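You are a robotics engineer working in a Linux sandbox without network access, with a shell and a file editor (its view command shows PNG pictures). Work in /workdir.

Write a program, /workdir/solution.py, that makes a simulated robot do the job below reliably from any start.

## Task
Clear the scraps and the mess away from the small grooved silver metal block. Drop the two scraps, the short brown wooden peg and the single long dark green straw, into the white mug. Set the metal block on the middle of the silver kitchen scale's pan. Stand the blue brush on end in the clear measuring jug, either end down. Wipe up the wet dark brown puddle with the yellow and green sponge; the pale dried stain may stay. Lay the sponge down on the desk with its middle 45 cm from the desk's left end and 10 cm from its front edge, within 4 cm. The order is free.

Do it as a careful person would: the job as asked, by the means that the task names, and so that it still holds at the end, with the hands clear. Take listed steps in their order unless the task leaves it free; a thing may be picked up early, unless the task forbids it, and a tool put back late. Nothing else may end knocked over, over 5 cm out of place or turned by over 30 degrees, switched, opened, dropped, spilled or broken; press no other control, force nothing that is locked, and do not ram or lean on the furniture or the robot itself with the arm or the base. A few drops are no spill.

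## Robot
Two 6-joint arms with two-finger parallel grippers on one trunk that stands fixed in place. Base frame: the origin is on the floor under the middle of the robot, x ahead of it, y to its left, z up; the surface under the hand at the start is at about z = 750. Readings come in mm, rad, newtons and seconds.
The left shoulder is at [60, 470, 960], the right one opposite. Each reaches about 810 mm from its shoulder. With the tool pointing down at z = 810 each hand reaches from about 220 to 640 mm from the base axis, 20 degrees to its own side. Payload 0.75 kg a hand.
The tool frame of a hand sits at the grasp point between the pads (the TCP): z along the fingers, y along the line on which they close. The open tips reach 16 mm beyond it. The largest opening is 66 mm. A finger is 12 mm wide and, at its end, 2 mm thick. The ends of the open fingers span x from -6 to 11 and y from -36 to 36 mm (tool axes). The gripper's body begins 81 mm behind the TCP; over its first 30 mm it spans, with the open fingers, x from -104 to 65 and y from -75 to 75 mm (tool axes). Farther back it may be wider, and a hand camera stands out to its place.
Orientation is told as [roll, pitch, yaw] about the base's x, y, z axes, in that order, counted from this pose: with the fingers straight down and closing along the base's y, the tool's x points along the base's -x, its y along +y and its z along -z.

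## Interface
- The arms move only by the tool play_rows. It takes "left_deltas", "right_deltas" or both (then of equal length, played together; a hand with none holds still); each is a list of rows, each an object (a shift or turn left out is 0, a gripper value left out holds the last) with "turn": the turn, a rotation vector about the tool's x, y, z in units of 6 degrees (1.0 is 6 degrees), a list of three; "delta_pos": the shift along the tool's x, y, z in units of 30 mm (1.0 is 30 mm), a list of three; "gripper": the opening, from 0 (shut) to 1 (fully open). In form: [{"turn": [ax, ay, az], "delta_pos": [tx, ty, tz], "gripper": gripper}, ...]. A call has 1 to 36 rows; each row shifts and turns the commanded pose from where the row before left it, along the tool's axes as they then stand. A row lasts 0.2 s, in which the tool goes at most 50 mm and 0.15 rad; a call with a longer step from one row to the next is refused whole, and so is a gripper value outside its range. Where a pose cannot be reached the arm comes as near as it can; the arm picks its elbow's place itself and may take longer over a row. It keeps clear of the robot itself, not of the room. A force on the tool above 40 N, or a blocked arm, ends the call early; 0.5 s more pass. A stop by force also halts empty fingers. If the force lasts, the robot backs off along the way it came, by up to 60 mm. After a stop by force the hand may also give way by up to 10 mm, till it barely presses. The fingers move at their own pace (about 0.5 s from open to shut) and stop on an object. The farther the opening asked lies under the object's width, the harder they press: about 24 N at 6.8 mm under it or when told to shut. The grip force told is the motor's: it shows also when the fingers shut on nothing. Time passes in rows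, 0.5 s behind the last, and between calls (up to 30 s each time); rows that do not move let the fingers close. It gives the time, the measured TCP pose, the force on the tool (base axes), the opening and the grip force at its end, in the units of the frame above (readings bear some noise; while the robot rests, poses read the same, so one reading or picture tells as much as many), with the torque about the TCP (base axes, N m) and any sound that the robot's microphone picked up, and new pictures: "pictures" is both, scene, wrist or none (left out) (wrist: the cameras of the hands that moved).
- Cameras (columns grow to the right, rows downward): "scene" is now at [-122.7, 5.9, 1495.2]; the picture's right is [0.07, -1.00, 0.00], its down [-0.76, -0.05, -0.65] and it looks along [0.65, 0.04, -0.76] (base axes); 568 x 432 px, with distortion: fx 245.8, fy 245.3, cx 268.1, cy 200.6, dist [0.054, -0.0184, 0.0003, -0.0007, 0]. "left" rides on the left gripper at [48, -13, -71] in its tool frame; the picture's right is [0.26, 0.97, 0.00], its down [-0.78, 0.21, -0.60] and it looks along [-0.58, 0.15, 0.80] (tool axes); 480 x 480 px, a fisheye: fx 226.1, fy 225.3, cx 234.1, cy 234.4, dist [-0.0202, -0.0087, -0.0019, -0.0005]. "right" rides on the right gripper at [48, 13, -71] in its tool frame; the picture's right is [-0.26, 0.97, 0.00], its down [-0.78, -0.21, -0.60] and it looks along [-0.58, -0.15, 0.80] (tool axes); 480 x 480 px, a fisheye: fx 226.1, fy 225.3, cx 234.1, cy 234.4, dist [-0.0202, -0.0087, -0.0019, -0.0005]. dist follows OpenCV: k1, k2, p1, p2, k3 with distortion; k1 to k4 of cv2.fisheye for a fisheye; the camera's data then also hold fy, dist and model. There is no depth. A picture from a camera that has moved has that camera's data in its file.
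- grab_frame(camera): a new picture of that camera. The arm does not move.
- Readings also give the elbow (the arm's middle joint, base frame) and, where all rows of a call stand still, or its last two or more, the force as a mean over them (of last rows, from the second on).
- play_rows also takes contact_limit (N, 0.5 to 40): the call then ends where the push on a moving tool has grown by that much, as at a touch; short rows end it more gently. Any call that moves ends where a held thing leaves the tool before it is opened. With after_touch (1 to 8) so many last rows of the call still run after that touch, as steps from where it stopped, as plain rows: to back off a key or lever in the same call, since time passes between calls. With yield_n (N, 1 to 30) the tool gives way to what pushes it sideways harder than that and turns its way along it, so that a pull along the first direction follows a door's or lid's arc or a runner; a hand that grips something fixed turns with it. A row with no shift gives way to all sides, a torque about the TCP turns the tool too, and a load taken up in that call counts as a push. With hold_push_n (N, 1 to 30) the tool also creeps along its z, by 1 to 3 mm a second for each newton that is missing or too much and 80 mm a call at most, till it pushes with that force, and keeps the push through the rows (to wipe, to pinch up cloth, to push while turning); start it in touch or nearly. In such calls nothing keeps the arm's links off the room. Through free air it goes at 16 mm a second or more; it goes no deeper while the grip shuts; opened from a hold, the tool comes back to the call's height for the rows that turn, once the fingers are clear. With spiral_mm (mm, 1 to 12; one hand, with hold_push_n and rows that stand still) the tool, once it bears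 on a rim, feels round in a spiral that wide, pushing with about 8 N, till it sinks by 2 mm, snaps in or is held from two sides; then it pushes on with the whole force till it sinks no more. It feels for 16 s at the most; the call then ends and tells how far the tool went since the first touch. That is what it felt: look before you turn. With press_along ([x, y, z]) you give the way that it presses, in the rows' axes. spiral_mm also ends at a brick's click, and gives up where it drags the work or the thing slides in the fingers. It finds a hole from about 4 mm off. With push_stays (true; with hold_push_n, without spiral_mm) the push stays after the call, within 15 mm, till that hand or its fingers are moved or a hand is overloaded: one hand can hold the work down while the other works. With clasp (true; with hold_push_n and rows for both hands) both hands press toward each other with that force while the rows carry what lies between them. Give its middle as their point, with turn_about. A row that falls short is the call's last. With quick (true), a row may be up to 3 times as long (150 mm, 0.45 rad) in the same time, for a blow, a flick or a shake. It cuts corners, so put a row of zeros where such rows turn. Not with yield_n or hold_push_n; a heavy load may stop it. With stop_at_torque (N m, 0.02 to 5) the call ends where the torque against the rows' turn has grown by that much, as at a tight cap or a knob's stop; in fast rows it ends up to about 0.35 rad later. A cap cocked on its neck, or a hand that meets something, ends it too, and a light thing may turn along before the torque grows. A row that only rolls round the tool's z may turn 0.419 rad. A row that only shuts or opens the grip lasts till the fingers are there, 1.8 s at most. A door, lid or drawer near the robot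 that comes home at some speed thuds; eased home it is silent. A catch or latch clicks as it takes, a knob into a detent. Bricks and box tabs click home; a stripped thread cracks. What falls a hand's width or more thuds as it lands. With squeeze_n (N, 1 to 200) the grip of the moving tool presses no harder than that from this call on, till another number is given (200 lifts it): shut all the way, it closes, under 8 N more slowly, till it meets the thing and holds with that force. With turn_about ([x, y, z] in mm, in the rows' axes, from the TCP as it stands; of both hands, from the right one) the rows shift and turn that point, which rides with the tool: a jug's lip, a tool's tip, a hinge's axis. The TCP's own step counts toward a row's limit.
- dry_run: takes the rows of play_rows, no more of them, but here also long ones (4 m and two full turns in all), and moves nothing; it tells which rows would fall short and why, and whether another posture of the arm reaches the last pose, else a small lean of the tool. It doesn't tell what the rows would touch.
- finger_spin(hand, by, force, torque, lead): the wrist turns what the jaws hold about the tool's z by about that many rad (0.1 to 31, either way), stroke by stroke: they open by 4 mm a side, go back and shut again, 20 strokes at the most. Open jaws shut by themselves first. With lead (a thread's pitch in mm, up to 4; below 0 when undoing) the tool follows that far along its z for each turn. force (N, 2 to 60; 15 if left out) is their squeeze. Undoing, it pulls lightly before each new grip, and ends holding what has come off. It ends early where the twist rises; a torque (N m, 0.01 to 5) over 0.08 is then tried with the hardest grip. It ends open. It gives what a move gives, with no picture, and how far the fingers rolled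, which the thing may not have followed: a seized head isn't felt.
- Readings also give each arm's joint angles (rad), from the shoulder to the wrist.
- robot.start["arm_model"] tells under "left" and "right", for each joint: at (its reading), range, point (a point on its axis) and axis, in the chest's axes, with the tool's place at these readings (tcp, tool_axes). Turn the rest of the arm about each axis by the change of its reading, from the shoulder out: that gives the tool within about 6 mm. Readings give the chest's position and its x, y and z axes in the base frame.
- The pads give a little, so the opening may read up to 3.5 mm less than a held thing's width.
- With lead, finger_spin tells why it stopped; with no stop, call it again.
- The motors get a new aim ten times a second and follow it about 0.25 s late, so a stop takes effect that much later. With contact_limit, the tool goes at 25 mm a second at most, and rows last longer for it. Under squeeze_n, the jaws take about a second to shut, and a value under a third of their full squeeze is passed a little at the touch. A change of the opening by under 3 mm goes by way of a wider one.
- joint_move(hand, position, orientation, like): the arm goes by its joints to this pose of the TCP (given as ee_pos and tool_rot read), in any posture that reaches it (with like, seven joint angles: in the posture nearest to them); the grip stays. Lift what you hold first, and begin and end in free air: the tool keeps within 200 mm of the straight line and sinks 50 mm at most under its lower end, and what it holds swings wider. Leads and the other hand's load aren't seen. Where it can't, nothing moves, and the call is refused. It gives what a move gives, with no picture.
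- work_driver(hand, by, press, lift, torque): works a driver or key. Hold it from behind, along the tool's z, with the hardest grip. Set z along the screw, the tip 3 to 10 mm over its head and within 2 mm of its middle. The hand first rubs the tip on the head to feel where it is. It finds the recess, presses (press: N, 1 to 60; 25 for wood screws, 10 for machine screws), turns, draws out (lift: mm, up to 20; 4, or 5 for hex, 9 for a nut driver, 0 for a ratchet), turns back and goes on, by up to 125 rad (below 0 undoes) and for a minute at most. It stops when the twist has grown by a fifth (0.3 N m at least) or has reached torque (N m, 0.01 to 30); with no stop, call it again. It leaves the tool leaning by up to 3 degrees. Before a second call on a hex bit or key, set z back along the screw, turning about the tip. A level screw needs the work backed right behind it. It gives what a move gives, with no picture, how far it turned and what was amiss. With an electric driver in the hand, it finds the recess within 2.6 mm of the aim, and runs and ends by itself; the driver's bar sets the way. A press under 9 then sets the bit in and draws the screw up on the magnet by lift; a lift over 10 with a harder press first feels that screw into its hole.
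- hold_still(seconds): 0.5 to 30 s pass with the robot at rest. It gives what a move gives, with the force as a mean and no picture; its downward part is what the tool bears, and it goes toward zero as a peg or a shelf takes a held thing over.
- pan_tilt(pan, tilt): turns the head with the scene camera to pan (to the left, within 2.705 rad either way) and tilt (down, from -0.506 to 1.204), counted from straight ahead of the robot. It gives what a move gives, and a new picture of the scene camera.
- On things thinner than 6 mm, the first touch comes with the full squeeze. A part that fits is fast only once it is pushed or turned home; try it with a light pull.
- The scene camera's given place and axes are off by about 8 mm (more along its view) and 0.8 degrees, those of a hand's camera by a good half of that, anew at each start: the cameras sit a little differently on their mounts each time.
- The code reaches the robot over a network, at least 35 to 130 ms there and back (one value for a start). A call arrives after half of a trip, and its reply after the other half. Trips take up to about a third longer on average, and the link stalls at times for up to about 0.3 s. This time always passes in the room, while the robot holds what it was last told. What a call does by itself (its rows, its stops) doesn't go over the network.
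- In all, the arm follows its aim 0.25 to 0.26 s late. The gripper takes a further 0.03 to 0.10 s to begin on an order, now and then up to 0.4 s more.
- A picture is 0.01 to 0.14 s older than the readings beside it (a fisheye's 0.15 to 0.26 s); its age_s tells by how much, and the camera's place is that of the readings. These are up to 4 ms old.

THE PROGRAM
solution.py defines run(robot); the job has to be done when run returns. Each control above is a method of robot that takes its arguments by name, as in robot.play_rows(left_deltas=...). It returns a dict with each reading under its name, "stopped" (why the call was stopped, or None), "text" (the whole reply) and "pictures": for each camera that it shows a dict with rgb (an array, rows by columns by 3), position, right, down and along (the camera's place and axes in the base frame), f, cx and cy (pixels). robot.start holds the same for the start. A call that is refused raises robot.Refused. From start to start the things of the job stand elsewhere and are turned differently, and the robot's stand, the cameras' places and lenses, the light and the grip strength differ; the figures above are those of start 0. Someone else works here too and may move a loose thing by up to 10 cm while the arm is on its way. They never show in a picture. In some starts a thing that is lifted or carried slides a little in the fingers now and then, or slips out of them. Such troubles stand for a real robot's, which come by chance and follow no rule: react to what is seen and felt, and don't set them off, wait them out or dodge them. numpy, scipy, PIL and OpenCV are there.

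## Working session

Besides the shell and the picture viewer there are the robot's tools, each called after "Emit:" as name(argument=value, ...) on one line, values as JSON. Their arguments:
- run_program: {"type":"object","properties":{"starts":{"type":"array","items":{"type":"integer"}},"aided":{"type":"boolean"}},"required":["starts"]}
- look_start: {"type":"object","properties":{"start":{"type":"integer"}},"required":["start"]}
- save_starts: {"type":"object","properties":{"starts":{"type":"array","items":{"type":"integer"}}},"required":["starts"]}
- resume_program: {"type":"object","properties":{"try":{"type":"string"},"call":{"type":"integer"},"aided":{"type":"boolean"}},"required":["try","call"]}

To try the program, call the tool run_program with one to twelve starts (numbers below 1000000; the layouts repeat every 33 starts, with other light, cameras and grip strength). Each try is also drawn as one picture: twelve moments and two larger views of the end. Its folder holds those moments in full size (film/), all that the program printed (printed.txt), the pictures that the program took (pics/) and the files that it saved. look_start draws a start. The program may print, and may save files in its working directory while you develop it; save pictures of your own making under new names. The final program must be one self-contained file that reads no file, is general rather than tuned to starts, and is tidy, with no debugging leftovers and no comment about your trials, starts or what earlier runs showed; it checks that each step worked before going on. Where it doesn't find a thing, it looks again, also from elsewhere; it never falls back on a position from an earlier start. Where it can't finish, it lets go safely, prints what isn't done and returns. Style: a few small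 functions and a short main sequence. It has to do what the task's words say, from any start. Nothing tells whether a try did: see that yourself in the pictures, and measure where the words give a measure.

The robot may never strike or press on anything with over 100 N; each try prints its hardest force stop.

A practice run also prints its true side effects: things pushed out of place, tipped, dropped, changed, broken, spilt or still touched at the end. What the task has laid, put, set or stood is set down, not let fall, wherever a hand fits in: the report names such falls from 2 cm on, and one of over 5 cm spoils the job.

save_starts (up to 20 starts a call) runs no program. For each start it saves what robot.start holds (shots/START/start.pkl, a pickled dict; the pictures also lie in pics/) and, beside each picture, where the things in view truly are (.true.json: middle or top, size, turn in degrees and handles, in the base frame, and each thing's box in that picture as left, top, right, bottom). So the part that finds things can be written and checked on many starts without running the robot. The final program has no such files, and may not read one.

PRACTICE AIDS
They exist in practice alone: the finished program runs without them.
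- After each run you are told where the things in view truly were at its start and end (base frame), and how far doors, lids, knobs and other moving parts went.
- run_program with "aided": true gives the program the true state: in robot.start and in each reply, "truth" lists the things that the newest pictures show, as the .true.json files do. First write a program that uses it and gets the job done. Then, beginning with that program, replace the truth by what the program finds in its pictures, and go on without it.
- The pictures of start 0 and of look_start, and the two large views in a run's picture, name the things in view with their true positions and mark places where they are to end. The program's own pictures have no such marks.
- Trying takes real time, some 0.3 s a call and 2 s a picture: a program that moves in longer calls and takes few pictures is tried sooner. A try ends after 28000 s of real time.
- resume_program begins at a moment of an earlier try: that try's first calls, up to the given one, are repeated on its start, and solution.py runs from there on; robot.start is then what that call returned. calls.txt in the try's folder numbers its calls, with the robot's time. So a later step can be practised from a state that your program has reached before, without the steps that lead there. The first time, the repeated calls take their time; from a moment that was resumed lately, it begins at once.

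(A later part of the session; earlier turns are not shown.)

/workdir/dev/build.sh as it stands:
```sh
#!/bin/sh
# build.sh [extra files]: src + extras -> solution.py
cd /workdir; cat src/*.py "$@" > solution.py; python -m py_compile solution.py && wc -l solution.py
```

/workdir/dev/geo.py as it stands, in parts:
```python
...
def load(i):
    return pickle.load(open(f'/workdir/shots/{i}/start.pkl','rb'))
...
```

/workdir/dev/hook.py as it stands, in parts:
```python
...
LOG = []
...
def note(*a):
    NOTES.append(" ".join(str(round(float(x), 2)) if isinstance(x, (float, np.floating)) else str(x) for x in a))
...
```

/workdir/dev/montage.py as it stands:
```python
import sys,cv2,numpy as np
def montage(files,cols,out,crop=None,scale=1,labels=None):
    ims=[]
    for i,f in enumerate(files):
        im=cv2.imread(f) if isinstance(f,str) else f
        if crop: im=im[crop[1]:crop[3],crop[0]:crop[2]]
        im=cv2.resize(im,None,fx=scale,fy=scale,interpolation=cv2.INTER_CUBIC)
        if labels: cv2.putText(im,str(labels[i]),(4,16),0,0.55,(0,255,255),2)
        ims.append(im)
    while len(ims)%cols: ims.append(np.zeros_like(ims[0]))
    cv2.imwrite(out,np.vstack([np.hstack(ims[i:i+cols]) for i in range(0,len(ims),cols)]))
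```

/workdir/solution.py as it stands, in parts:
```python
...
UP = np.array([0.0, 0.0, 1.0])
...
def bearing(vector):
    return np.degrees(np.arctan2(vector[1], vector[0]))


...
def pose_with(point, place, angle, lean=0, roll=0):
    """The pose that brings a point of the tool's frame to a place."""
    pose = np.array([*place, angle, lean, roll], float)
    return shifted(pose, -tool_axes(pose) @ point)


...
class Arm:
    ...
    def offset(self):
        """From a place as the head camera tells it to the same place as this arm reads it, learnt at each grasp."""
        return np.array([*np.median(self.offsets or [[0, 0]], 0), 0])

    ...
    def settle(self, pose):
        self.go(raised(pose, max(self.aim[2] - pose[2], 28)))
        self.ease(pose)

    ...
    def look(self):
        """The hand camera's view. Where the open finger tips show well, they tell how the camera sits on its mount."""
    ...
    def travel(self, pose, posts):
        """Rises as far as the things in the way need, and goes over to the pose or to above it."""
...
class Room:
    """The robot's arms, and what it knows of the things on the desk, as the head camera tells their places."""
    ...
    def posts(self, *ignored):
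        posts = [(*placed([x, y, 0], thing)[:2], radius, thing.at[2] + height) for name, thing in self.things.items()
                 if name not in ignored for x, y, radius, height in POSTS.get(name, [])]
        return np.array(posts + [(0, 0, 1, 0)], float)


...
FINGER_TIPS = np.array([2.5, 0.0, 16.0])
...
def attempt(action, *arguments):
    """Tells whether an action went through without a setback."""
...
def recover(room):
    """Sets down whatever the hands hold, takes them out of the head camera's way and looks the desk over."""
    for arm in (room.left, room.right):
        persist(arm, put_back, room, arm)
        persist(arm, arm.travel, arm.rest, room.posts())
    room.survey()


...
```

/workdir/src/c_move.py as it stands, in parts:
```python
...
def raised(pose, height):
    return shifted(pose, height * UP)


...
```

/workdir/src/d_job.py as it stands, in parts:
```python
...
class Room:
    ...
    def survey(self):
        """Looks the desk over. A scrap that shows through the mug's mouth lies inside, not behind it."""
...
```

Emit:
run_program(starts=[1001,1003,1006,1020])

```text
start 1001: the program ran to its end; ended at 439 s after 235 calls; force stops 1, the hardest at 40 N; side effects: none; picture: runs/040_start1001/film.png
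truly, at the start (base frame, mm): dowel middle [364.0, 25.0, 754.0], turned -90.0 degrees; mug middle [401.0, 260.0, 797.0], turned -92.0 degrees; long drinking straw middle [319.0, 218.0, 753.0], turned 20.0 degrees; aluminium offcut middle [314.0, 120.0, 760.0], turned 65.0 degrees; kitchen scale pan top [398.0, -110.0, 768.0], turned -90.0 degrees; dish brush middle [240.0, 60.0, 770.0], turned -90.0 degrees; measuring jug middle [528.0, 86.0, 822.0], turned 149.0 degrees; sponge middle [514.0, 393.0, 766.0]; desk front strip top [340.0, -450.0, 750.0], turned -90.0 degrees; kitchen scale tare button middle [294.0, -165.0, 769.0], slid to -0.0 (shut 0.0, open 2.0); kitchen scale middle [380.0, -110.0, 759.0], turned -90.0 degrees; dial middle [540.0, 250.0, 798.0], turned to 0.0 degrees (shut 0.0, open 355.0); kitchen timer middle [540.0, 250.0, 767.0], turned -90.0 degrees; short stirring straw middle [688.0, 238.0, 794.0], turned -90.0 degrees
truly, at the end (base frame, mm): mug middle [401.0, 260.0, 797.0], turned -92.0 degrees; aluminium offcut middle [400.0, -109.0, 778.0], turned -134.0 degrees; kitchen scale pan top [398.0, -110.0, 768.0], turned -90.0 degrees; dish brush middle [532.0, 108.0, 862.0], turned -68.0 degrees; measuring jug middle [529.0, 86.0, 822.0], turned 150.0 degrees; sponge middle [308.0, 57.0, 766.0]; desk front strip top [340.0, -450.0, 750.0], turned -90.0 degrees; control key middle [505.0, -368.0, 770.0], slid to -0.0 (shut 0.0, open 3.0); function key middle [514.0, -392.0, 770.0], slid to -0.0 (shut 0.0, open 3.0); alt key middle [522.0, -415.0, 770.0], slid to -0.0 (shut 0.0, open 3.0); shift key middle [525.0, -368.0, 771.0], slid to -0.0 (shut 0.0, open 3.0); letter z key middle [536.0, -397.0, 771.0], slid to -0.0 (shut 0.0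, open 3.0); kitchen scale tare button middle [294.0, -165.0, 769.0], slid to -0.0 (shut 0.0, open 2.0); letter x key middle [542.0, -415.0, 771.0], slid to -0.0 (shut 0.0, open 3.0); letter c key middle [548.0, -433.0, 771.0], slid to -0.0 (shut 0.0, open 3.0); space key middle [548.0, -488.0, 770.0], slid to -0.0 (shut 0.0, open 3.0)
truly, parts that move: kitchen scale tare button slides from 0 (shut) to 2 (open) mm: -0 at the start, -0 to -0 on the way, -0 at the end; dial turns from 0 (shut) to 355 (open) degrees: 0 at the start, 0 to 0 on the way, 0 at the end; control key slides from 0 (shut) to 3 (open) mm: -0 at the start, -0 to -0 on the way, -0 at the end; function key slides from 0 (shut) to 3 (open) mm: -0 at the start, -0 to -0 on the way, -0 at the end; alt key slides from 0 (shut) to 3 (open) mm: -0 at the start, -0 to -0 on the way, -0 at the end; shift key slides from 0 (shut) to 3 (open) mm: -0 at the start, -0 to -0 on the way, -0 at the end; letter z key slides from 0 (shut) to 3 (open) mm: -0 at the start, -0 to -0 on the way, -0 at the end; space key slides from 0 (shut) to 3 (open) mm: -0 at the start, -0 to -0 on the way, -0 at the end
the left arm was stopped in row 16 (left hand): the force on the tool passed its limit at 40 N (the readings are from after the stop); the commanded pose is now the measured one
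All done.

start 1003: the program ran to its end; ended at 614 s after 286 calls; force stops 0; side effects: extrusion tipped; picture: runs/040_start1003/film.png
truly, at the start (base frame, mm): dowel middle [364.0, -25.0, 754.0], turned -90.0 degrees; mug middle [431.0, 220.0, 797.0], turned -88.0 degrees; long drinking straw middle [319.0, 168.0, 753.0], turned 20.0 degrees; aluminium offcut middle [397.0, 52.0, 760.0], turned 115.0 degrees; kitchen scale pan top [398.0, -160.0, 768.0], turned -90.0 degrees; dish brush middle [240.0, 10.0, 770.0], turned -90.0 degrees; measuring jug middle [584.0, 66.0, 822.0], turned 93.0 degrees; sponge middle [424.0, 388.0, 766.0]; desk front strip top [340.0, -500.0, 750.0], turned -90.0 degrees; kitchen scale middle [380.0, -160.0, 759.0], turned -90.0 degrees; kitchen scale tare button middle [294.0, -215.0, 769.0], slid to -0.0 (shut 0.0, open 2.0); dial middle [540.0, 200.0, 798.0], turned to 0.0 degrees (shut 0.0, open 355.0)
truly, at the end (base frame, mm): dowel middle [427.0, 243.0, 761.0], turned -119.0 degrees; mug middle [431.0, 220.0, 797.0], turned -88.0 degrees; long drinking straw middle [436.0, 254.0, 814.0], turned 88.0 degrees; aluminium offcut middle [388.0, 55.0, 769.0], turned 166.0 degrees; kitchen scale pan top [398.0, -160.0, 768.0], turned -90.0 degrees; dish brush middle [587.0, 89.0, 867.0], turned -92.0 degrees; measuring jug middle [584.0, 65.0, 822.0], turned 93.0 degrees; sponge middle [313.0, 0.0, 766.0]; desk front strip top [340.0, -500.0, 750.0], turned -90.0 degrees; kitchen scale tare button middle [294.0, -215.0, 769.0], slid to -0.0 (shut 0.0, open 2.0); control key middle [505.0, -418.0, 770.0], slid to -0.0 (shut 0.0, open 3.0); function key middle [514.0, -442.0, 770.0], slid to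 -0.0 (shut 0.0, open 3.0); alt key middle [522.0, -465.0, 770.0], slid to -0.0 (shut 0.0, open 3.0); shift key middle [525.0, -418.0, 771.0], slid to -0.0 (shut 0.0, open 3.0); letter z key middle [536.0, -447.0, 771.0], slid to -0.0 (shut 0.0, open 3.0); letter x key middle [542.0, -465.0, 771.0], slid to -0.0 (shut 0.0, open 3.0)
truly, parts that move: kitchen scale tare button slides from 0 (shut) to 2 (open) mm: -0 at the start, -0 to -0 on the way, -0 at the end; dial turns from 0 (shut) to 355 (open) degrees: 0 at the start, 0 to 0 on the way, 0 at the end; control key slides from 0 (shut) to 3 (open) mm: -0 at the start, -0 to -0 on the way, -0 at the end; function key slides from 0 (shut) to 3 (open) mm: -0 at the start, -0 to -0 on the way, -0 at the end; alt key slides from 0 (shut) to 3 (open) mm: -0 at the start, -0 to -0 on the way, -0 at the end; shift key slides from 0 (shut) to 3 (open) mm: -0 at the start, -0 to -0 on the way, -0 at the end; letter z key slides from 0 (shut) to 3 (open) mm: -0 at the start, -0 to -0 on the way, -0 at the end; letter x key slides from 0 (shut) to 3 (open) mm: -0 at the start, -0 to -0 on the way, -0 at the end
the right arm was stopped in row 5 (right hand): the held thing left the tool; the commanded pose is now the measured one
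the left hand's camera does not show the thing where it was
the left hand's camera does not show the thing where it was
the left hand's camera does not show the thing where it was
the left hand's camera does not show the thing where it was
the left hand's camera does not show the thing where it was
Not done: the block is not on the middle of the scale's pan

start 1006: the program ran to its end; ended at 439 s after 233 calls; force stops 0; side effects: none; picture: runs/040_start1006/film.png
truly, at the start (base frame, mm): dowel middle [364.0, 75.0, 754.0], turned -90.0 degrees; mug middle [419.0, 350.0, 797.0], turned -5.0 degrees; long drinking straw middle [319.0, 268.0, 753.0], turned 20.0 degrees; aluminium offcut middle [407.0, 132.0, 760.0], turned -147.0 degrees; kitchen scale pan top [398.0, -60.0, 768.0], turned -90.0 degrees; dish brush middle [240.0, 110.0, 770.0], turned -90.0 degrees; measuring jug middle [533.0, 150.0, 822.0], turned 75.0 degrees; sponge middle [424.0, 510.0, 766.0]; desk front strip top [340.0, -400.0, 750.0], turned -90.0 degrees; dial middle [540.0, 300.0, 798.0], turned to 0.0 degrees (shut 0.0, open 355.0); kitchen timer middle [540.0, 300.0, 767.0], turned -90.0 degrees
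truly, at the end (base frame, mm): mug middle [419.0, 350.0, 797.0], turned -5.0 degrees; aluminium offcut middle [391.0, -56.0, 778.0], turned -129.0 degrees; kitchen scale pan top [398.0, -60.0, 768.0], turned -90.0 degrees; dish brush middle [512.0, 170.0, 867.0], turned -57.0 degrees; measuring jug middle [533.0, 150.0, 822.0], turned 75.0 degrees; sponge middle [301.0, 104.0, 766.0]; desk front strip top [340.0, -400.0, 750.0], turned -90.0 degrees; function key middle [514.0, -342.0, 770.0], slid to -0.0 (shut 0.0, open 3.0); alt key middle [522.0, -365.0, 770.0], slid to -0.0 (shut 0.0, open 3.0); control key middle [505.0, -318.0, 770.0], slid to -0.0 (shut 0.0, open 3.0); space key middle [548.0, -438.0, 770.0], slid to -0.0 (shut 0.0, open 3.0); computer mouse middle [510.0, -595.0, 769.0], turned -174.0 degrees; letter z key middle [536.0, -347.0, 771.0], slid to -0.0 (shut 0.0, open 3.0); letter x key middle [542.0, -365.0, 771.0], slid to -0.0 (shut 0.0, open 3.0); shift key middle [525.0, -318.0, 771.0], slid to -0.0 (shut 0.0, open 3.0); letter c key middle [548.0, -383.0, 771.0], slid to -0.0 (shut 0.0, open 3.0)
truly, parts that move: dial turns from 0 (shut) to 355 (open) degrees: 0 at the start, 0 to 0 on the way, 0 at the end; alt key slides from 0 (shut) to 3 (open) mm: -0 at the start, -0 to -0 on the way, -0 at the end; function key slides from 0 (shut) to 3 (open) mm: -0 at the start, -0 to -0 on the way, -0 at the end; control key slides from 0 (shut) to 3 (open) mm: -0 at the start, -0 to -0 on the way, -0 at the end; space key slides from 0 (shut) to 3 (open) mm: -0 at the start, -0 to -0 on the way, -0 at the end; shift key slides from 0 (shut) to 3 (open) mm: -0 at the start, -0 to -0 on the way, -0 at the end; caps lock key slides from 0 (shut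) to 3 (open) mm: -0 at the start, -0 to -0 on the way, -0 at the end; letter z key slides from 0 (shut) to 3 (open) mm: -0 at the start, -0 to -0 on the way, -0 at the end
All done.

start 1020: the program ran to its end; ended at 634 s after 358 calls; force stops 0; side effects: none; picture: runs/040_start1020/film.png
truly, at the start (base frame, mm): dowel middle [364.0, 75.0, 754.0], turned -90.0 degrees; mug middle [419.0, 307.0, 797.0], turned 9.0 degrees; long drinking straw middle [319.0, 268.0, 753.0], turned 20.0 degrees; aluminium offcut middle [307.0, 151.0, 760.0], turned -70.0 degrees; kitchen scale pan top [398.0, -60.0, 768.0], turned -90.0 degrees; dish brush middle [240.0, 110.0, 770.0], turned -90.0 degrees; measuring jug middle [607.0, 182.0, 822.0], turned 175.0 degrees; sponge middle [278.0, 442.0, 766.0]; desk front strip top [340.0, -400.0, 750.0], turned -90.0 degrees; dial middle [540.0, 300.0, 798.0], turned to 0.0 degrees (shut 0.0, open 355.0); kitchen timer middle [540.0, 300.0, 767.0], turned -90.0 degrees
truly, at the end (base frame, mm): mug middle [419.0, 307.0, 797.0], turned 9.0 degrees; long drinking straw middle [399.0, 292.0, 811.0], turned 86.0 degrees; aluminium offcut middle [398.0, -50.0, 778.0], turned -128.0 degrees; kitchen scale pan top [398.0, -60.0, 768.0], turned -90.0 degrees; dish brush middle [599.0, 213.0, 868.0], turned -38.0 degrees; measuring jug middle [608.0, 182.0, 822.0], turned 176.0 degrees; sponge middle [305.0, 108.0, 766.0]; desk front strip top [340.0, -400.0, 750.0], turned -90.0 degrees; function key middle [514.0, -342.0, 770.0], slid to -0.0 (shut 0.0, open 3.0); alt key middle [522.0, -365.0, 770.0], slid to -0.0 (shut 0.0, open 3.0); control key middle [505.0, -318.0, 770.0], slid to -0.0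 (shut 0.0, open 3.0); space key middle [548.0, -438.0, 770.0], slid to -0.0 (shut 0.0, open 3.0); computer mouse middle [510.0, -595.0, 769.0], turned -174.0 degrees; letter z key middle [536.0, -347.0, 771.0], slid to -0.0 (shut 0.0, open 3.0); letter x key middle [542.0, -365.0, 771.0], slid to -0.0 (shut 0.0, open 3.0); shift key middle [525.0, -318.0, 771.0], slid to -0.0 (shut 0.0, open 3.0)
truly, parts that move: dial turns from 0 (shut) to 355 (open) degrees: 0 at the start, 0 to 0 on the way, 0 at the end; alt key slides from 0 (shut) to 3 (open) mm: -0 at the start, -0 to -0 on the way, -0 at the end; function key slides from 0 (shut) to 3 (open) mm: -0 at the start, -0 to -0 on the way, -0 at the end; control key slides from 0 (shut) to 3 (open) mm: -0 at the start, -0 to -0 on the way, -0 at the end; space key slides from 0 (shut) to 3 (open) mm: -0 at the start, -0 to -0 on the way, -0 at the end; letter z key slides from 0 (shut) to 3 (open) mm: -0 at the start, -0 to -0 on the way, -0 at the end; letter x key slides from 0 (shut) to 3 (open) mm: -0 at the start, -0 to -0 on the way, -0 at the end; kitchen scale tare button slides from 0 (shut) to 2 (open) mm: -0 at the start, -0 to -0 on the way, -0 at the end
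the right arm does not reach that far
the right arm does not reach that far
the right hand's camera does not show the thing where it was
All done.
```

View /workdir/runs/040_start1003/film.png

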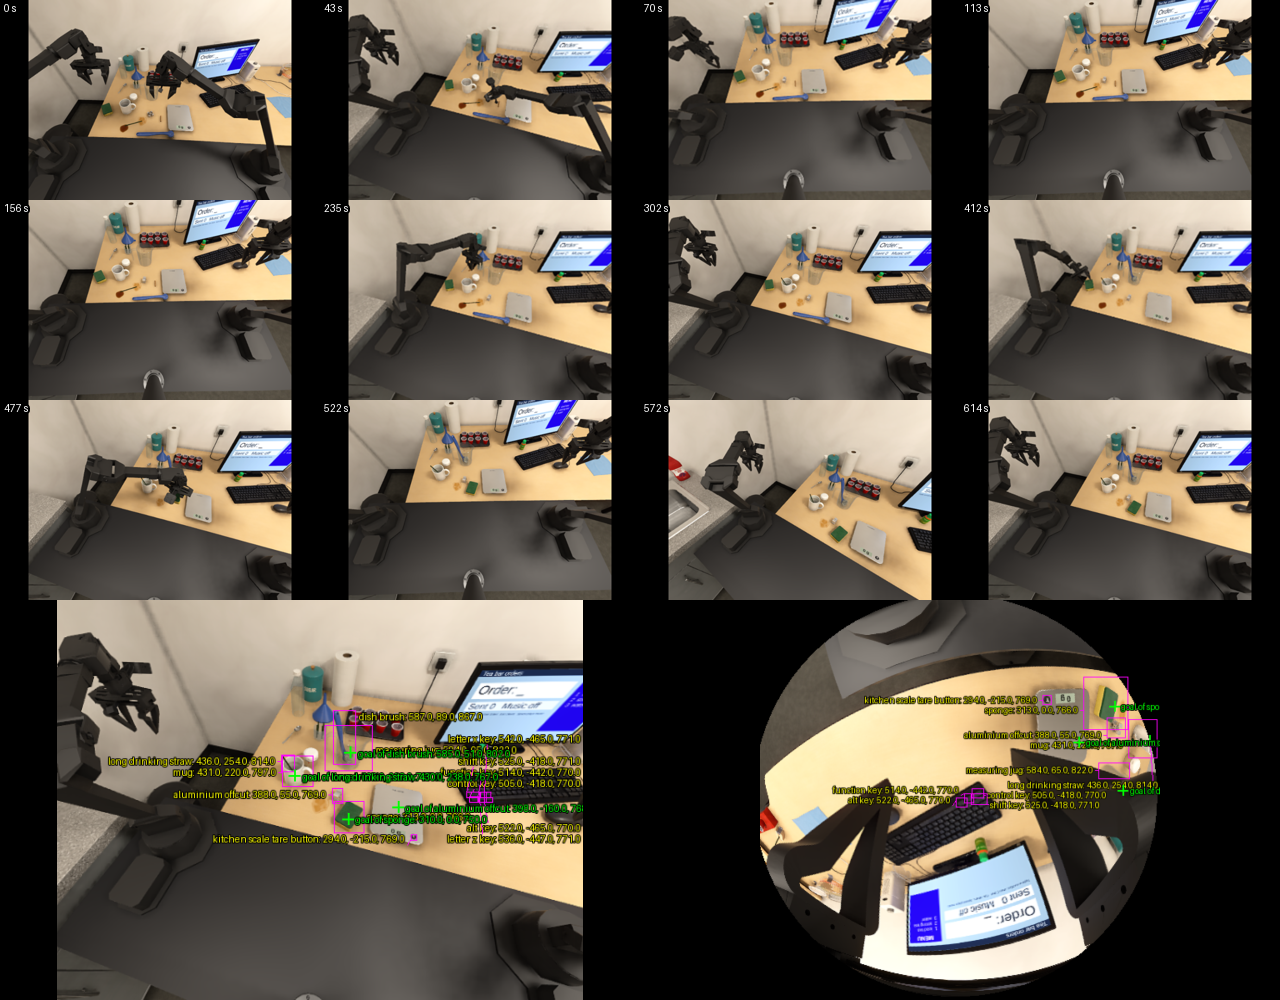

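```bash
cd /workdir; ls runs/040_start1003 runs/040_start1003/pics | head -100 | paste -s; head -50 runs/040_start1003/calls.txt | cut -c1-200; cat dev/pics.py
```

```text
runs/040_start1003:	calls.txt	film	film.png	pics	printed.txt	solution.py		runs/040_start1003/pics:	000_left.json	000_left.png	000_right.json	000_right.png	000_scene.json	000_scene.png	004_scene.json	004_scene.png	011_right.json	011_right.png	014_right.json	014_right.png	018_right.json	018_right.png	021_right.json	021_right.png	045_scene.json	045_scene.png	046_scene.json	046_scene.png	047_scene.json	047_scene.png	050_left.json	050_left.png	055_left.json	055_left.png	062_left.json	062_left.png	066_scene.json	066_scene.png	067_scene.json	067_scene.png	068_scene.json	068_scene.png	070_left.json	070_left.png	074_left.json	074_left.png	080_left.json	080_left.png	084_scene.json	084_scene.png	085_scene.json	085_scene.png	086_scene.json	086_scene.png	088_left.json	088_left.png	092_left.json	092_left.png	099_left.json	099_left.png	103_scene.json	103_scene.png	109_left.json	109_left.png	112_left.json	112_left.png	115_left.json	115_left.png	129_left.json	129_left.png	132_left.json	132_left.png	140_scene.json	140_scene.png	146_left.json	146_left.png	149_left.json	149_left.png	162_left.json	162_left.png	165_left.json	165_left.png	174_scene.json	174_scene.png	179_left.json	179_left.png	182_left.json	182_left.png	201_scene.json	201_scene.png	202_left.json	202_left.png	206_scene.json	206_scene.png	215_scene.json	215_scene.png	219_left.json	219_left.png	222_left.json
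1 3.0 s play_rows
2 6.7 s play_rows
3 8.0 s pan_tilt
4 15.7 s play_rows
5 20.0 s play_rows
6 20.8 s play_rows
7 21.8 s play_rows
8 21.8 s grab_frame
9 23.1 s play_rows
10 24.1 s play_rows
11 24.1 s grab_frame
12 25.3 s play_rows
13 26.8 s play_rows
14 26.9 s grab_frame
15 28.2 s play_rows
16 29.2 s play_rows
17 29.2 s grab_frame
18 31.0 s play_rows
19 31.7 s play_rows
20 32.7 s play_rows
21 35.2 s play_rows
22 37.8 s play_rows
23 38.6 s play_rows
24 39.3 s play_rows
25 40.1 s play_rows
26 40.9 s play_rows
27 41.6 s play_rows
28 42.4 s play_rows
29 43.2 s play_rows
30 43.9 s play_rows
31 45.3 s play_rows
32 47.7 s play_rows
33 49.3 s play_rows
34 50.1 s play_rows
35 54.5 s play_rows
36 55.5 s pan_tilt
37 61.9 s pan_tilt
38 63.9 s pan_tilt
39 69.6 s play_rows
40 69.7 s grab_frame
41 74.9 s play_rows
42 79.9 s play_rows
43 80.0 s grab_frame
44 84.5 s play_rows
45 92.6 s play_rows
46 96.5 s play_rows
47 97.9 s play_rows
48 98.0 s grab_frame
49 99.6 s play_rows
50 103.4 s play_rows
import sys,pickle,numpy as np,glob,cv2
sys.path.insert(0,'/workdir/dev')
from montage import montage
# pics.py run:call,call run:call ... 
ims=[];lab=[]
for a in sys.argv[1:]:
    d,c=a.split(':'); L=pickle.load(open(glob.glob(f'/workdir/runs/{d}')[0]+'/log.pkl','rb'))
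    for i in c.split(','):
        for n,p in L[int(i)][2]['pictures'].items():
            im=p['rgb'][...,::-1].copy()
            if n=='scene': im=cv2.resize(im[50:290,150:390],(480,480),interpolation=cv2.INTER_CUBIC)
            ims.append(im); lab.append(d.split('_')[-1]+':'+i)
montage(ims,min(3,len(ims)),'/workdir/view/m.png',labels=lab)
```

```bash
cd /workdir && cat dev/montage.py; cat > dev/pp.py <<'E'
import sys,glob,cv2
sys.path.insert(0,'/workdir/dev')
from montage import montage
# pp.py RUN n n n  (numbers of saved pictures)
d=glob.glob('/workdir/runs/'+sys.argv[1])[0]; ims=[];lab=[]
for n in sys.argv[2:]:
    for f in sorted(glob.glob(f'{d}/pics/{int(n):03d}_*.png')):
        im=cv2.imread(f)
        if 'scene' in f: im=cv2.resize(im[110:270,210:370],(480,480),interpolation=cv2.INTER_CUBIC)
        ims.append(im); lab.append(f.split('/')[-1])
montage(ims,min(3,len(ims)),'/workdir/view/m.png',labels=lab)
E
python dev/pp.py 040_start1003 4 11 14 21 45 62; ls runs/040_start1003/film; cat runs/040_start1003/printed.txt
```

```text
import sys,cv2,numpy as np
def montage(files,cols,out,crop=None,scale=1,labels=None):
    ims=[]
    for i,f in enumerate(files):
        im=cv2.imread(f) if isinstance(f,str) else f
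        if crop: im=im[crop[1]:crop[3],crop[0]:crop[2]]
        im=cv2.resize(im,None,fx=scale,fy=scale,interpolation=cv2.INTER_CUBIC)
        if labels: cv2.putText(im,str(labels[i]),(4,16),0,0.55,(0,255,255),2)
        ims.append(im)
    while len(ims)%cols: ims.append(np.zeros_like(ims[0]))
    cv2.imwrite(out,np.vstack([np.hstack(ims[i:i+cols]) for i in range(0,len(ims),cols)]))
00_0s.png
01_43s.png
02_70s.png
03_113s.png
04_156s.png
05_235s.png
06_302s.png
07_412s.png
08_477s.png
09_522s.png
10_572s.png
11_614s.png
the right arm was stopped in row 5 (right hand): the held thing left the tool; the commanded pose is now the measured one
the left hand's camera does not show the thing where it was
the left hand's camera does not show the thing where it was
the left hand's camera does not show the thing where it was
the left hand's camera does not show the thing where it was
the left hand's camera does not show the thing where it was
Not done: the block is not on the middle of the scale's pan
```

View /workdir/view/m.png

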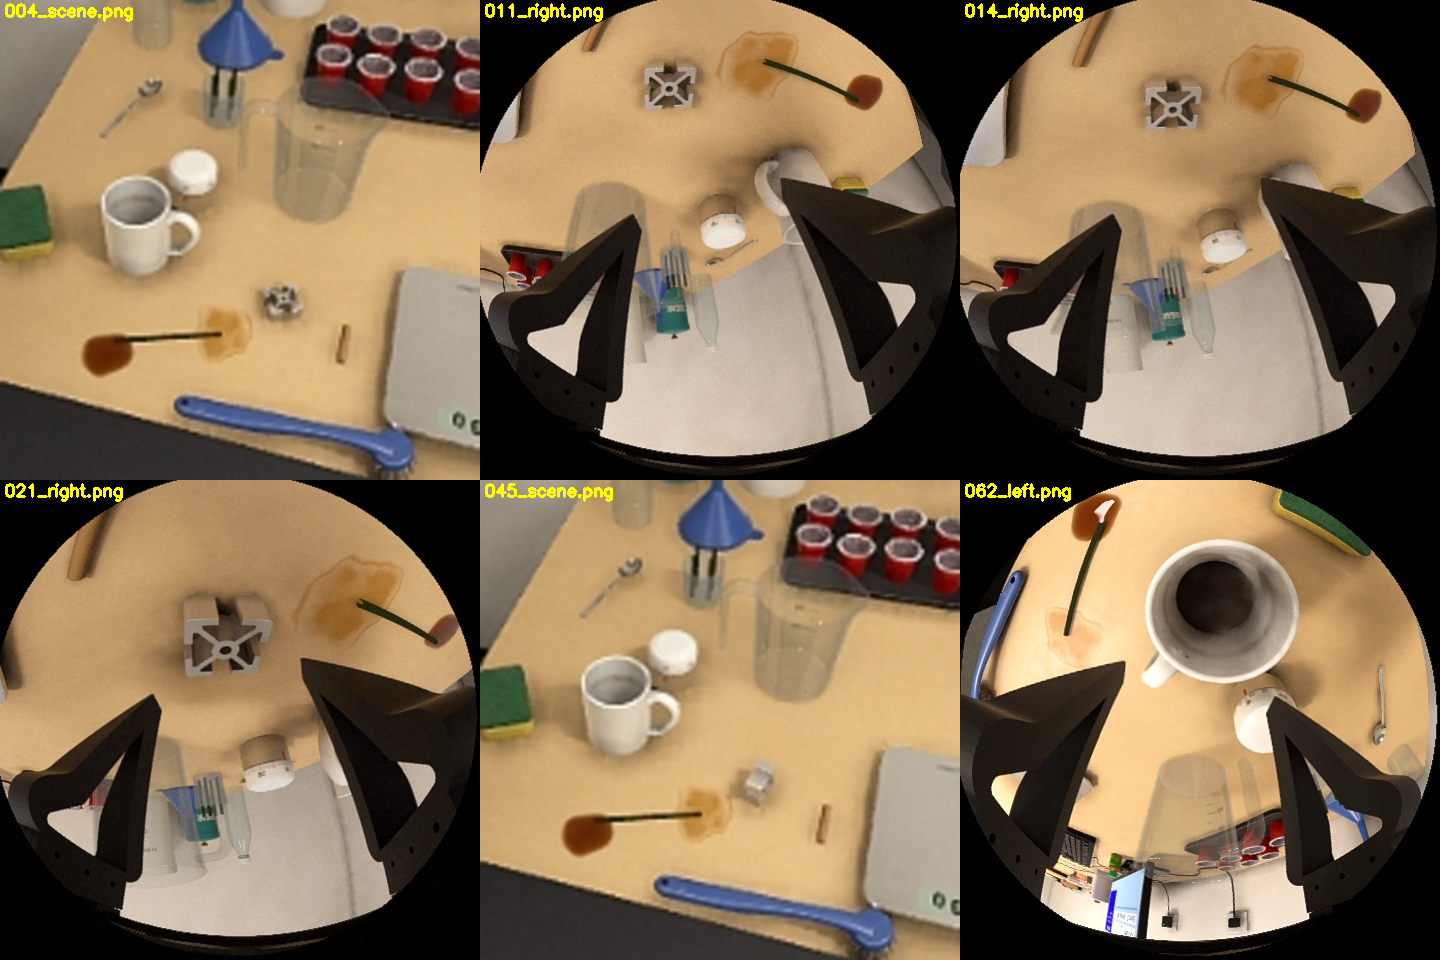

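```bash
cd /workdir && cp solution.py sol_v8_clean.py && cat dev/x10.py; cat dev/n.sh dev/f.sh; cat > dev/x11.py <<'E'

def _run(robot):
    room = Room(robot)
    recover(room)
    attempt(weigh_block, room)
    recover(room)
    arm = room.right
    t = [x for x in LOG[-1][2].get("truth", {}).items() if "alum" in x[0]] if isinstance(LOG[-1][2].get("truth"), dict) else LOG[-1][2].get("truth")
    note(t)
    place = np.array([388, 55, 750.]) + arm.offset()
    for ang in (-40, 10, 60):
        arm.travel(pose_with(FINGER_TIPS, place + 140 * UP, bearing(place - arm.shoulder) + ang), room.posts())
        arm.look()
        arm.settle(pose_with(FINGER_TIPS, place + 90 * UP, bearing(place - arm.shoulder) + ang))
        arm.look()
    arm.travel(arm.rest, room.posts())
E
sh dev/build.sh dev/hook.py dev/x11.py
```

```text
def resumed(robot):
    st = dict(robot.start); st.setdefault("chest position", [0, 0, 960])
    st["arm_model"] = {s: {"point": [None, [60, y, 0]]} for s, y in (("left", 470), ("right", -470))}
    robot.start = st
    return Room(robot)
def _run(robot):
    room = resumed(robot); room.put_in = {"peg", "straw", "brush"}; room.misses = [np.zeros(6)]
    recover(room)
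    for step, is_done, _ in STEPS[-2:]:
        see_to(room, step, is_done, 2)
    print([f for _, d, f in STEPS if not d(room)])
#!/bin/sh
grep -v "sfind [^h][^[]*\[[^d]*$" /workdir/runs/$1/notes.txt | grep -v "OPEN_TIPS\|BRUSH_IN_JUG NONE" | cut -c1-170
f () 
{ 
    dev/n.sh $1 | grep -v "BLOCK_ON_PAN\| wet [0-9]* \[\|plan right -inf" | awk -v a=$2 -v b=$3 '{ if (match($0,/#[0-9]+/)) n=substr($0,RSTART+1,RLENGTH-1)+0; if (n>=a && n<=b) print }' | uniq
}
f "$@"
1374 solution.py
```

Emit:
run_program(starts=[1003], aided=true)

```text
start 1003: the program ran to its end; ended at 87 s after 52 calls; force stops 0; side effects: extrusion tipped; extrusion was dropped, not set down; sponge was laid on the spill, not wiped over it; picture: runs/041_start1003/film.png
truly, at the start (base frame, mm): dowel middle [364.0, -25.0, 754.0], turned -90.0 degrees; mug middle [431.0, 220.0, 797.0], turned -88.0 degrees; long drinking straw middle [319.0, 168.0, 753.0], turned 20.0 degrees; aluminium offcut middle [397.0, 52.0, 760.0], turned 115.0 degrees; kitchen scale pan top [398.0, -160.0, 768.0], turned -90.0 degrees; dish brush middle [240.0, 10.0, 770.0], turned -90.0 degrees; measuring jug middle [584.0, 66.0, 822.0], turned 93.0 degrees; sponge middle [424.0, 388.0, 766.0]; desk front strip top [340.0, -500.0, 750.0], turned -90.0 degrees; kitchen scale middle [380.0, -160.0, 759.0], turned -90.0 degrees; kitchen scale tare button middle [294.0, -215.0, 769.0], slid to -0.0 (shut 0.0, open 2.0); dial middle [540.0, 200.0, 798.0], turned to 0.0 degrees (shut 0.0, open 355.0)
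truly, at the end (base frame, mm): dowel middle [364.0, -25.0, 754.0], turned -90.0 degrees; mug middle [431.0, 220.0, 797.0], turned -88.0 degrees; long drinking straw middle [319.0, 168.0, 753.0], turned 20.0 degrees; aluminium offcut middle [414.0, 60.0, 760.0], turned -179.0 degrees; kitchen scale pan top [398.0, -160.0, 768.0], turned -90.0 degrees; dish brush middle [240.0, 10.0, 770.0], turned -90.0 degrees; measuring jug middle [584.0, 66.0, 822.0], turned 93.0 degrees; sponge middle [424.0, 388.0, 766.0]; desk front strip top [340.0, -500.0, 750.0], turned -90.0 degrees; kitchen scale tare button middle [294.0, -215.0, 769.0], slid to -0.0 (shut 0.0, open 2.0); control key middle [505.0, -418.0, 770.0], slid to -0.0 (shut 0.0, open 3.0); function key middle [514.0, -442.0, 770.0], slid to -0.0 (shut 0.0, open 3.0); alt key middle [522.0, -465.0, 770.0], slid to -0.0 (shut 0.0, open 3.0); shift key middle [525.0, -418.0, 771.0], slid to -0.0 (shut 0.0, open 3.0); letter z key middle [536.0, -447.0, 771.0], slid to -0.0 (shut 0.0, open 3.0); letter x key middle [542.0, -465.0, 771.0], slid to -0.0 (shut 0.0, open 3.0)
truly, parts that move: kitchen scale tare button slides from 0 (shut) to 2 (open) mm: -0 at the start, -0 to -0 on the way, -0 at the end; dial turns from 0 (shut) to 355 (open) degrees: 0 at the start, 0 to 0 on the way, 0 at the end; control key slides from 0 (shut) to 3 (open) mm: -0 at the start, -0 to -0 on the way, -0 at the end; function key slides from 0 (shut) to 3 (open) mm: -0 at the start, -0 to -0 on the way, -0 at the end; alt key slides from 0 (shut) to 3 (open) mm: -0 at the start, -0 to -0 on the way, -0 at the end; shift key slides from 0 (shut) to 3 (open) mm: -0 at the start, -0 to -0 on the way, -0 at the end; letter z key slides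 from 0 (shut) to 3 (open) mm: -0 at the start, -0 to -0 on the way, -0 at the end; letter x key slides from 0 (shut) to 3 (open) mm: -0 at the start, -0 to -0 on the way, -0 at the end
#30 the right arm was stopped in row 3 (right hand): the held thing left the tool; the commanded pose is now the measured one
```

```bash
cd /workdir && bash dev/f.sh 041_start1003 0 60; python - <<'E'
import pickle,numpy as np
L=pickle.load(open('/workdir/runs/041_start1003/log.pkl','rb'))
for i in range(18,34):
    n,k,r=L[i]
    rows=k.get('right_deltas') or []
    print(i,n,len(rows),{a:b for a,b in k.items() if 'deltas' not in a},r['t'],np.round(r['right_ee_pos'],1),np.round(np.degrees(r['right_tool_rot'])),r['right_grip_width'],r['right_grip_force'],r['right_wrist_force'],r['stopped'])
print(L[30][2]['text'][:900])
E
```

```text
#3 SURVEY t 8.0 ['block', 'brush', 'peg', 'sponge', 'straw'] wet 203
   plan left 47.97 [394.   55.8 766.  207.2   0.    0. ] room 31.76 [  0. 180.   0.   0.]
   plan right 32.41 [393.2  53.6 765.6  47.2  25.    0. ] room 28.25 [ 0. 20. 25.  0.]
   plan left 47.97 [394.   55.8 766.  207.2   0.    0. ] room 31.76 [  0. 180.   0.   0.]
   plan right 32.41 [393.2  53.6 765.6  47.2  25.    0. ] room 28.25 [ 0. 20. 25.  0.]
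   #8 wfind block  [401.9  38.7 741. ] 25.17 1.29 d [  5.7 -18.3]
   #11 wfind block  [402.5  41.2 741. ] 26.33 1.25 d [  6.3 -15.8]
   #14 wfind block  [403.9  48.3 736.3] 26.0 1.08 d [1.4 7.1]
#19 touch right [402.8  50.6 764.6] load low 749.08
#28 PICKED block right w 37.2 33.0 offset [ 8.2 -5.7]
   plan right 38.8 [ 398.8 -155.1  786.6   42.9   25.     0. ] room 60.44 
#30 STOP stopped in row 3 (right hand): the held thing left the tool; the commanded pose is now the measured one
PRINT #30 the right arm was stopped in row 3 (right hand): the held thing left the tool; the commanded pose is now the measured one
#33 SURVEY t 53.4 ['block', 'brush', 'peg', 'sponge', 'straw'] wet 203
[{'name': 'dowel', 'centre': [364.0, -25.0, 754.0], 'size': [9.0, 9.0, 49.0], 'yaw': -90.0, 'tilt': 90, 'foot_top_z': [749.0, 760.0]}, {'name': 'mug', 'centre': [431.0, 2
cpu 16.7
18 play_rows 10 {'hold_push_n': 4, 'press_along': [np.float64(0.42261826174069944), np.float64(0.0), np.float64(0.90630778703665)]} 33.8 [402.5  50.2 764.6] [  0. -25.  45.] 60.2 0.1 [-8.3, -13.8, 7.8] None
19 play_rows 10 {'hold_push_n': 4, 'press_along': [np.float64(0.42261826174069944), np.float64(0.0), np.float64(0.90630778703665)]} 36.4 [402.8  50.6 764.6] [  0. -25.  45.] 60.2 0.5 [-10.2, -18.3, 9.2] None
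20 play_rows 1 {} 37.1 [402.7  50.5 764.5] [  0. -25.  46.] 60.0 0.1 [1.5, 1.7, 1.8] None
21 play_rows 1 {} 37.9 [402.5  50.3 764.4] [ -0. -25.  46.] 59.8 0.0 [-0.6, -1.6, -0.2] None
22 play_rows 1 {} 38.6 [402.3  49.9 764.3] [ -0. -25.  46.] 59.8 0.1 [4.6, 5.6, -2.3] None
23 play_rows 1 {} 39.4 [401.4  48.8 764.2] [ -0. -25.  47.] 59.8 0.0 [4.0, 6.6, -3.4] None
24 play_rows 1 {} 40.2 [400.9  48.3 764.1] [ -0. -24.  46.] 59.8 0.1 [4.8, 7.2, -4.9] None
25 play_rows 1 {} 40.9 [400.3  47.3 764.2] [ -0. -24.  46.] 60.0 0.1 [7.3, 10.5, -6.6] None
26 play_rows 1 {} 41.7 [399.6  46.2 764.2] [ -0. -24.  46.] 60.0 0.0 [8.9, 15.4, -9.4] None
27 play_rows 1 {} 42.5 [399.3  45.6 766.4] [ -1. -23.  46.] 60.0 0.0 [8.5, 15.5, -9.1] None
28 play_rows 3 {'squeeze_n': 200} 43.8 [398.9  45.1 767.1] [ -1. -23.  46.] 37.2 33.0 [10.8, 18.8, -1.8] None
29 play_rows 5 {} 45.4 [398.8  45.2 846.2] [ -1. -23.  46.] 27.4 0.1 [-0.2, -0.8, -8.0] None
30 play_rows 7 {} 46.5 [399.5  18.9 858.4] [ -0. -24.  46.] 0.0 24.9 [-8.8, -13.7, 1.0] stopped in row 3 (right hand): the held thing left the tool; the commanded pose is now the measured one
31 play_rows 3 {'squeeze_n': 200} 48.1 [400.8  21.1 858.4] [ -0. -24.  46.] 66.0 0.0 [1.1, -0.2, 2.5] None
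32 play_rows 18 {} 52.3 [ 250.4 -447.9 1070.4] [1. 0. 0.] 66.0 0.1 [1.0, 0.5, -7.2] None
33 pan_tilt 0 {'pan': 0.3, 'tilt': 0.92} 53.4 [ 250.3 -448.8 1071.3] [0. 0. 0.] 66.0 0.2 [1.4, 2.6, -7.5] None
t: 46.5
left_ee_pos: [249.2, 600.0, 1079.2]
left_tool_rot: [-0.014, -0.002, 0.002]
left_wrist_force: [1.9, 0.4, 1.0]
left_moment: [0.15, -0.1, 0.07]
left_grip_width: 66.0
left_grip_force: 0.1
left_joint angles: [-0.613, -0.422, 0.0, 1.923, 0.012, 1.648, -0.611]
left_elbow: [4.0, 430.9, 1258.0]
right_ee_pos: [399.5, 18.9, 858.4]
right_tool_rot: [-0.002, -0.415, 0.796]
right_wrist_force: [-8.8, -13.7, 1.0]
right_moment: [0.13, -0.04, -0.03]
right_grip_width: 0.0
right_grip_force: 24.9
right_joint angles: [0.99, 0.693, 0.0, 1.258, -0.112, 0.785, 0.257]
right_elbow: [189.9, -271.1, 1152.9]
right joints allow a turn about the tool's z of: [2.793, -3.316]
chest position: [-0.1, -0.0, 960.0]
chest axes: [[1.0, -0.0001, 0.0], [0.0001, 1.0, -0.0001], [0.0, 0.0001, 1.0]]
head pan, tilt: [0.3, 0.92]
stopped in row 3 (right hand): the held thing left the tool; the commanded pose is now the measured 
```

```bash
cd /workdir && grep -h "PICKED block right" -B8 runs/0[23]*/notes.txt | grep "plan right [0-9-].*\] room.*\[\|PICKED" | awk '/plan/{p=$0} /PICKED/{print p, $0}' | sed 's/.*room//' | cut -c1-120 | tail -50; grep -l "left the tool" runs/*/printed.txt runs/*/notes.txt 2>/dev/null | head -40; cat > dev/x12.py <<'E'

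def resumed(robot):
    st = dict(robot.start); st.setdefault("chest position", [0, 0, 960])
    st["arm_model"] = {s: {"point": [None, [60, y, 0]]} for s, y in (("left", 470), ("right", -470))}
    robot.start = st
    return Room(robot)
def _run(robot):
    room = resumed(robot); arm = room.right
    arm.look()
    for _ in range(8):
        attempt(arm.go, raised(arm.aim, 15))
        r = robot.grab_frame(camera="right")
        print(arm.position, arm.opening, arm.squeeze, [(t["centre"], t.get("tilt"), t["yaw"]) for t in r.get("truth", []) if "alum" in t["name"]])
E
sh dev/build.sh dev/hook.py dev/x12.py
```

```text
 #76 PICKED block right w 38.4 20.0 offset [-2.8 -4.7]
 #59 PICKED block right w 36.8 33.2 offset [-7.  14.9]
 #82 PICKED block right w 37.4 24.0 offset [ 16.8 -12. ]
 #30 PICKED block right w 37.1 19.7 offset [-21.4  24. ]
 #68 PICKED block right w 37.4 19.7 offset [-20.8  23.2]
 #103 PICKED block right w 37.1 19.8 offset [-14.7  20.2]
 15.16 [ 0. 20. 25.  0.] #29 PICKED block right w 37.2 22.7 offset [ -3.4 -21.7]
 3.23 [  0. 110.  15.   0.] #578 PICKED block right w 39.5 22.8 offset [-3.1  0.2]
 7.7 [ 0. 70. 25.  0.] #27 PICKED block right w 38.2 33.1 offset [4.2 1.6]
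 0.0 [ 0. 90.  0.  0.] #301 PICKED block right w 36.9 33.2 offset [4.5 0.1]
 5.85 [ 0.  0. 15.  0.] #62 PICKED block right w 36.9 28.6 offset [  5.1 -18.3]
 -0.65 [ 0. 90.  5.  0.] #96 PICKED block right w 36.9 28.8 offset [ -0.3 -15.9]
 7.77 [ 0. 70. 25.  0.] #58 PICKED block right w 38.4 32.7 offset [-8.5 -8.3]
 14.6 [ 0.  0. 20.  0.] #28 PICKED block right w 37.1 32.8 offset [17.4 -9.7]
 28.09 [ 0. 70. 25.  0.] #28 PICKED block right w 38.4 29.3 offset [ 1.9 -7.9]
 5.85 [ 0. 10. 15.  0.] #57 PICKED block right w 37.4 33.1 offset [7.1 9.9]
 15.82 [  0. 160.  25.   0.] #98 PICKED block right w 37.4 32.9 offset [-13.3   7.4]
 19.34 [ 0. 90. 25.  0.] #66 PICKED block right w 36.8 32.6 offset [-2.3 -6.6]
 18.42 [ 0. 10. 25.  0.] #31 PICKED block right w 37.0 33.0 offset [-13.7  19.9]
 28.09 [ 0. 80. 25.  0.] #61 PICKED block right w 37.2 20.7 offset [-7.1  3.4]
 2.57 [ 0. 90. 20.  0.] #102 PICKED block right w 37.0 32.8 offset [-5.1  4.7]
 8.39 [ 0. 10.  5.  0.] #63 PICKED block right w 37.0 33.1 offset [-12.6   4.6]
 19.05 [ 0.  0. 25.  0.] #24 PICKED block right w 37.4 23.5 offset [ 4.6 -4.2]
 27.77 [ 0. 20. 25.  0.] #28 PICKED block right w 37.0 24.1 offset [  3.8 -14.2]
 7.84 [ 0. 70. 15.  0.] #60 PICKED block right w 37.4 23.0 offset [-6.2  2.1]
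 11.16 [ 0. 90. 25.  0.] #28 PICKED block right w 36.9 32.6 offset [-4.2 -0.8]
 25.41 [ 0. 90. 25.  0.] #28 PICKED block right w 36.7 32.6 offset [6.9 9.5]
 10.77 [ 0. 70. 25.  0.] #64 PICKED block right w 37.4 25.5 offset [-18.5  -8.7]
 1.03 [ 0. 90. 25.  0.] #59 PICKED block right w 37.1 28.9 offset [10.6 -5.5]
runs/015_start20/printed.txt
runs/015_start22/printed.txt
runs/017_start20/printed.txt
runs/018_start20/printed.txt
runs/019_start20/printed.txt
runs/027_start20/printed.txt
runs/028_start102/printed.txt
runs/028_start107/printed.txt
runs/040_start1003/printed.txt
runs/041_start1003/printed.txt
runs/015_start20/notes.txt
runs/015_start22/notes.txt
runs/017_start20/notes.txt
runs/018_start20/notes.txt
runs/019_start20/notes.txt
runs/020_start20/notes.txt
runs/020_start3/notes.txt
runs/027_start20/notes.txt
runs/028_start102/notes.txt
runs/028_start107/notes.txt
runs/041_start1003/notes.txt
1371 solution.py
```

Emit:
resume_program(try="041_start1003", call=28, aided=true)

```text
start 1003: the program ran to its end; ended at 51 s after 17 calls; force stops 0; side effects: extrusion is still touched; sponge was laid on the spill, not wiped over it; picture: runs/042_start1003/film.png
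truly, at the start (base frame, mm): dowel middle [364.0, -25.0, 754.0], turned -90.0 degrees; mug middle [431.0, 220.0, 797.0], turned -88.0 degrees; long drinking straw middle [319.0, 168.0, 753.0], turned 20.0 degrees; aluminium offcut middle [397.0, 52.0, 760.0], turned 115.0 degrees; kitchen scale pan top [398.0, -160.0, 768.0], turned -90.0 degrees; dish brush middle [240.0, 10.0, 770.0], turned -90.0 degrees; measuring jug middle [584.0, 66.0, 822.0], turned 93.0 degrees; sponge middle [424.0, 388.0, 766.0]; desk front strip top [340.0, -500.0, 750.0], turned -90.0 degrees; kitchen scale middle [380.0, -160.0, 759.0], turned -90.0 degrees; kitchen scale tare button middle [294.0, -215.0, 769.0], slid to -0.0 (shut 0.0, open 2.0); dial middle [540.0, 200.0, 798.0], turned to 0.0 degrees (shut 0.0, open 355.0)
truly, at the end (base frame, mm): dowel middle [364.0, -25.0, 754.0], turned -90.0 degrees; mug middle [431.0, 220.0, 797.0], turned -88.0 degrees; long drinking straw middle [319.0, 168.0, 753.0], turned 20.0 degrees; aluminium offcut middle [394.0, 49.0, 872.0], turned 136.0 degrees; kitchen scale pan top [398.0, -160.0, 768.0], turned -90.0 degrees; dish brush middle [240.0, 10.0, 770.0], turned -90.0 degrees; measuring jug middle [584.0, 66.0, 822.0], turned 93.0 degrees; sponge middle [424.0, 388.0, 766.0]; desk front strip top [340.0, -500.0, 750.0], turned -90.0 degrees; dial middle [540.0, 200.0, 798.0], turned to 0.0 degrees (shut 0.0, open 355.0); kitchen scale middle [380.0, -160.0, 759.0], turned -90.0 degrees; kitchen timer middle [540.0, 200.0, 767.0], turned -90.0 degrees; kitchen scale tare button middle [294.0, -215.0, 769.0], slid to -0.0 (shut 0.0, open 2.0); short stirring straw middle [688.0, 188.0, 794.0], turned -90.0 degrees; short stirring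 straw middle [688.0, 212.0, 794.0], turned -90.0 degrees; short stirring straw middle [712.0, 188.0, 794.0], turned -90.0 degrees
truly, parts that move: kitchen scale tare button slides from 0 (shut) to 2 (open) mm: -0 at the start, -0 to -0 on the way, -0 at the end; dial turns from 0 (shut) to 355 (open) degrees: 0 at the start, 0 to 0 on the way, 0 at the end; control key slides from 0 (shut) to 3 (open) mm: -0 at the start, -0 to -0 on the way, -0 at the end; function key slides from 0 (shut) to 3 (open) mm: -0 at the start, -0 to -0 on the way, -0 at the end; alt key slides from 0 (shut) to 3 (open) mm: -0 at the start, -0 to -0 on the way, -0 at the end; shift key slides from 0 (shut) to 3 (open) mm: -0 at the start, -0 to -0 on the way, -0 at the end; letter z key slides from 0 (shut) to 3 (open) mm: -0 at the start, -0 to -0 on the way, -0 at the end; letter x key slides from 0 (shut) to 3 (open) mm: -0 at the start, -0 to -0 on the way, -0 at the end
#3 [399.5  45.6 781. ] 37.2 33.1 [([397.0, 51.0, 774.0], 0, 136.0)]
#5 [398.5  44.3 793.9] 37.2 32.7 [([396.0, 50.0, 787.0], 1, 136.0)]
#7 [398.2  43.7 808.6] 37.1 32.4 [([395.0, 49.0, 800.0], 2, 136.0)]
#9 [398.   43.5 822.5] 37.1 32.4 [([395.0, 49.0, 814.0], 2, 136.0)]
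#11 [397.7  43.1 837.2] 38.1 0.3 [([394.0, 49.0, 826.0], 3, 135.0)]
#13 [397.8  43.7 852.3] 37.1 32.0 [([395.0, 50.0, 841.0], 3, 135.0)]
#15 [397.3  43.1 867.3] 37.1 32.2 [([394.0, 49.0, 856.0], 3, 136.0)]
#17 [397.4  42.8 882.8] 37.1 32.6 [([394.0, 49.0, 872.0], 3, 136.0)]
```

```bash
cd /workdir && cat > dev/x13.py <<'E'

def resumed(robot):
    st = dict(robot.start); st.setdefault("chest position", [0, 0, 960])
    st["arm_model"] = {s: {"point": [None, [60, y, 0]]} for s, y in (("left", 470), ("right", -470))}
    robot.start = st
    return Room(robot)
def tr():
    return [t for t in LOG[-1][2].get("truth", []) if "alum" in t["name"]]
def _run(robot):
    room = resumed(robot); arm = room.left
    room.survey(); t = tr()[0]; print(t)
    k = np.array(t["corners"]) if "corners" in t else None
    place = np.array([*t["centre"][:2], 750.])
    for a, ang in ((room.left, -40), (room.left, 30), (room.right, -30), (room.right, 20)):
        a.travel(pose_with(FINGER_TIPS, place + 140 * UP, bearing(place - a.shoulder) + ang), room.posts())
        a.look(); print(a.side, a.position, tr()[0]["centre"])
        if ang > 0: a.travel(a.rest, room.posts())
E
sh dev/build.sh dev/hook.py dev/x13.py
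```

```text
1375 solution.py
```

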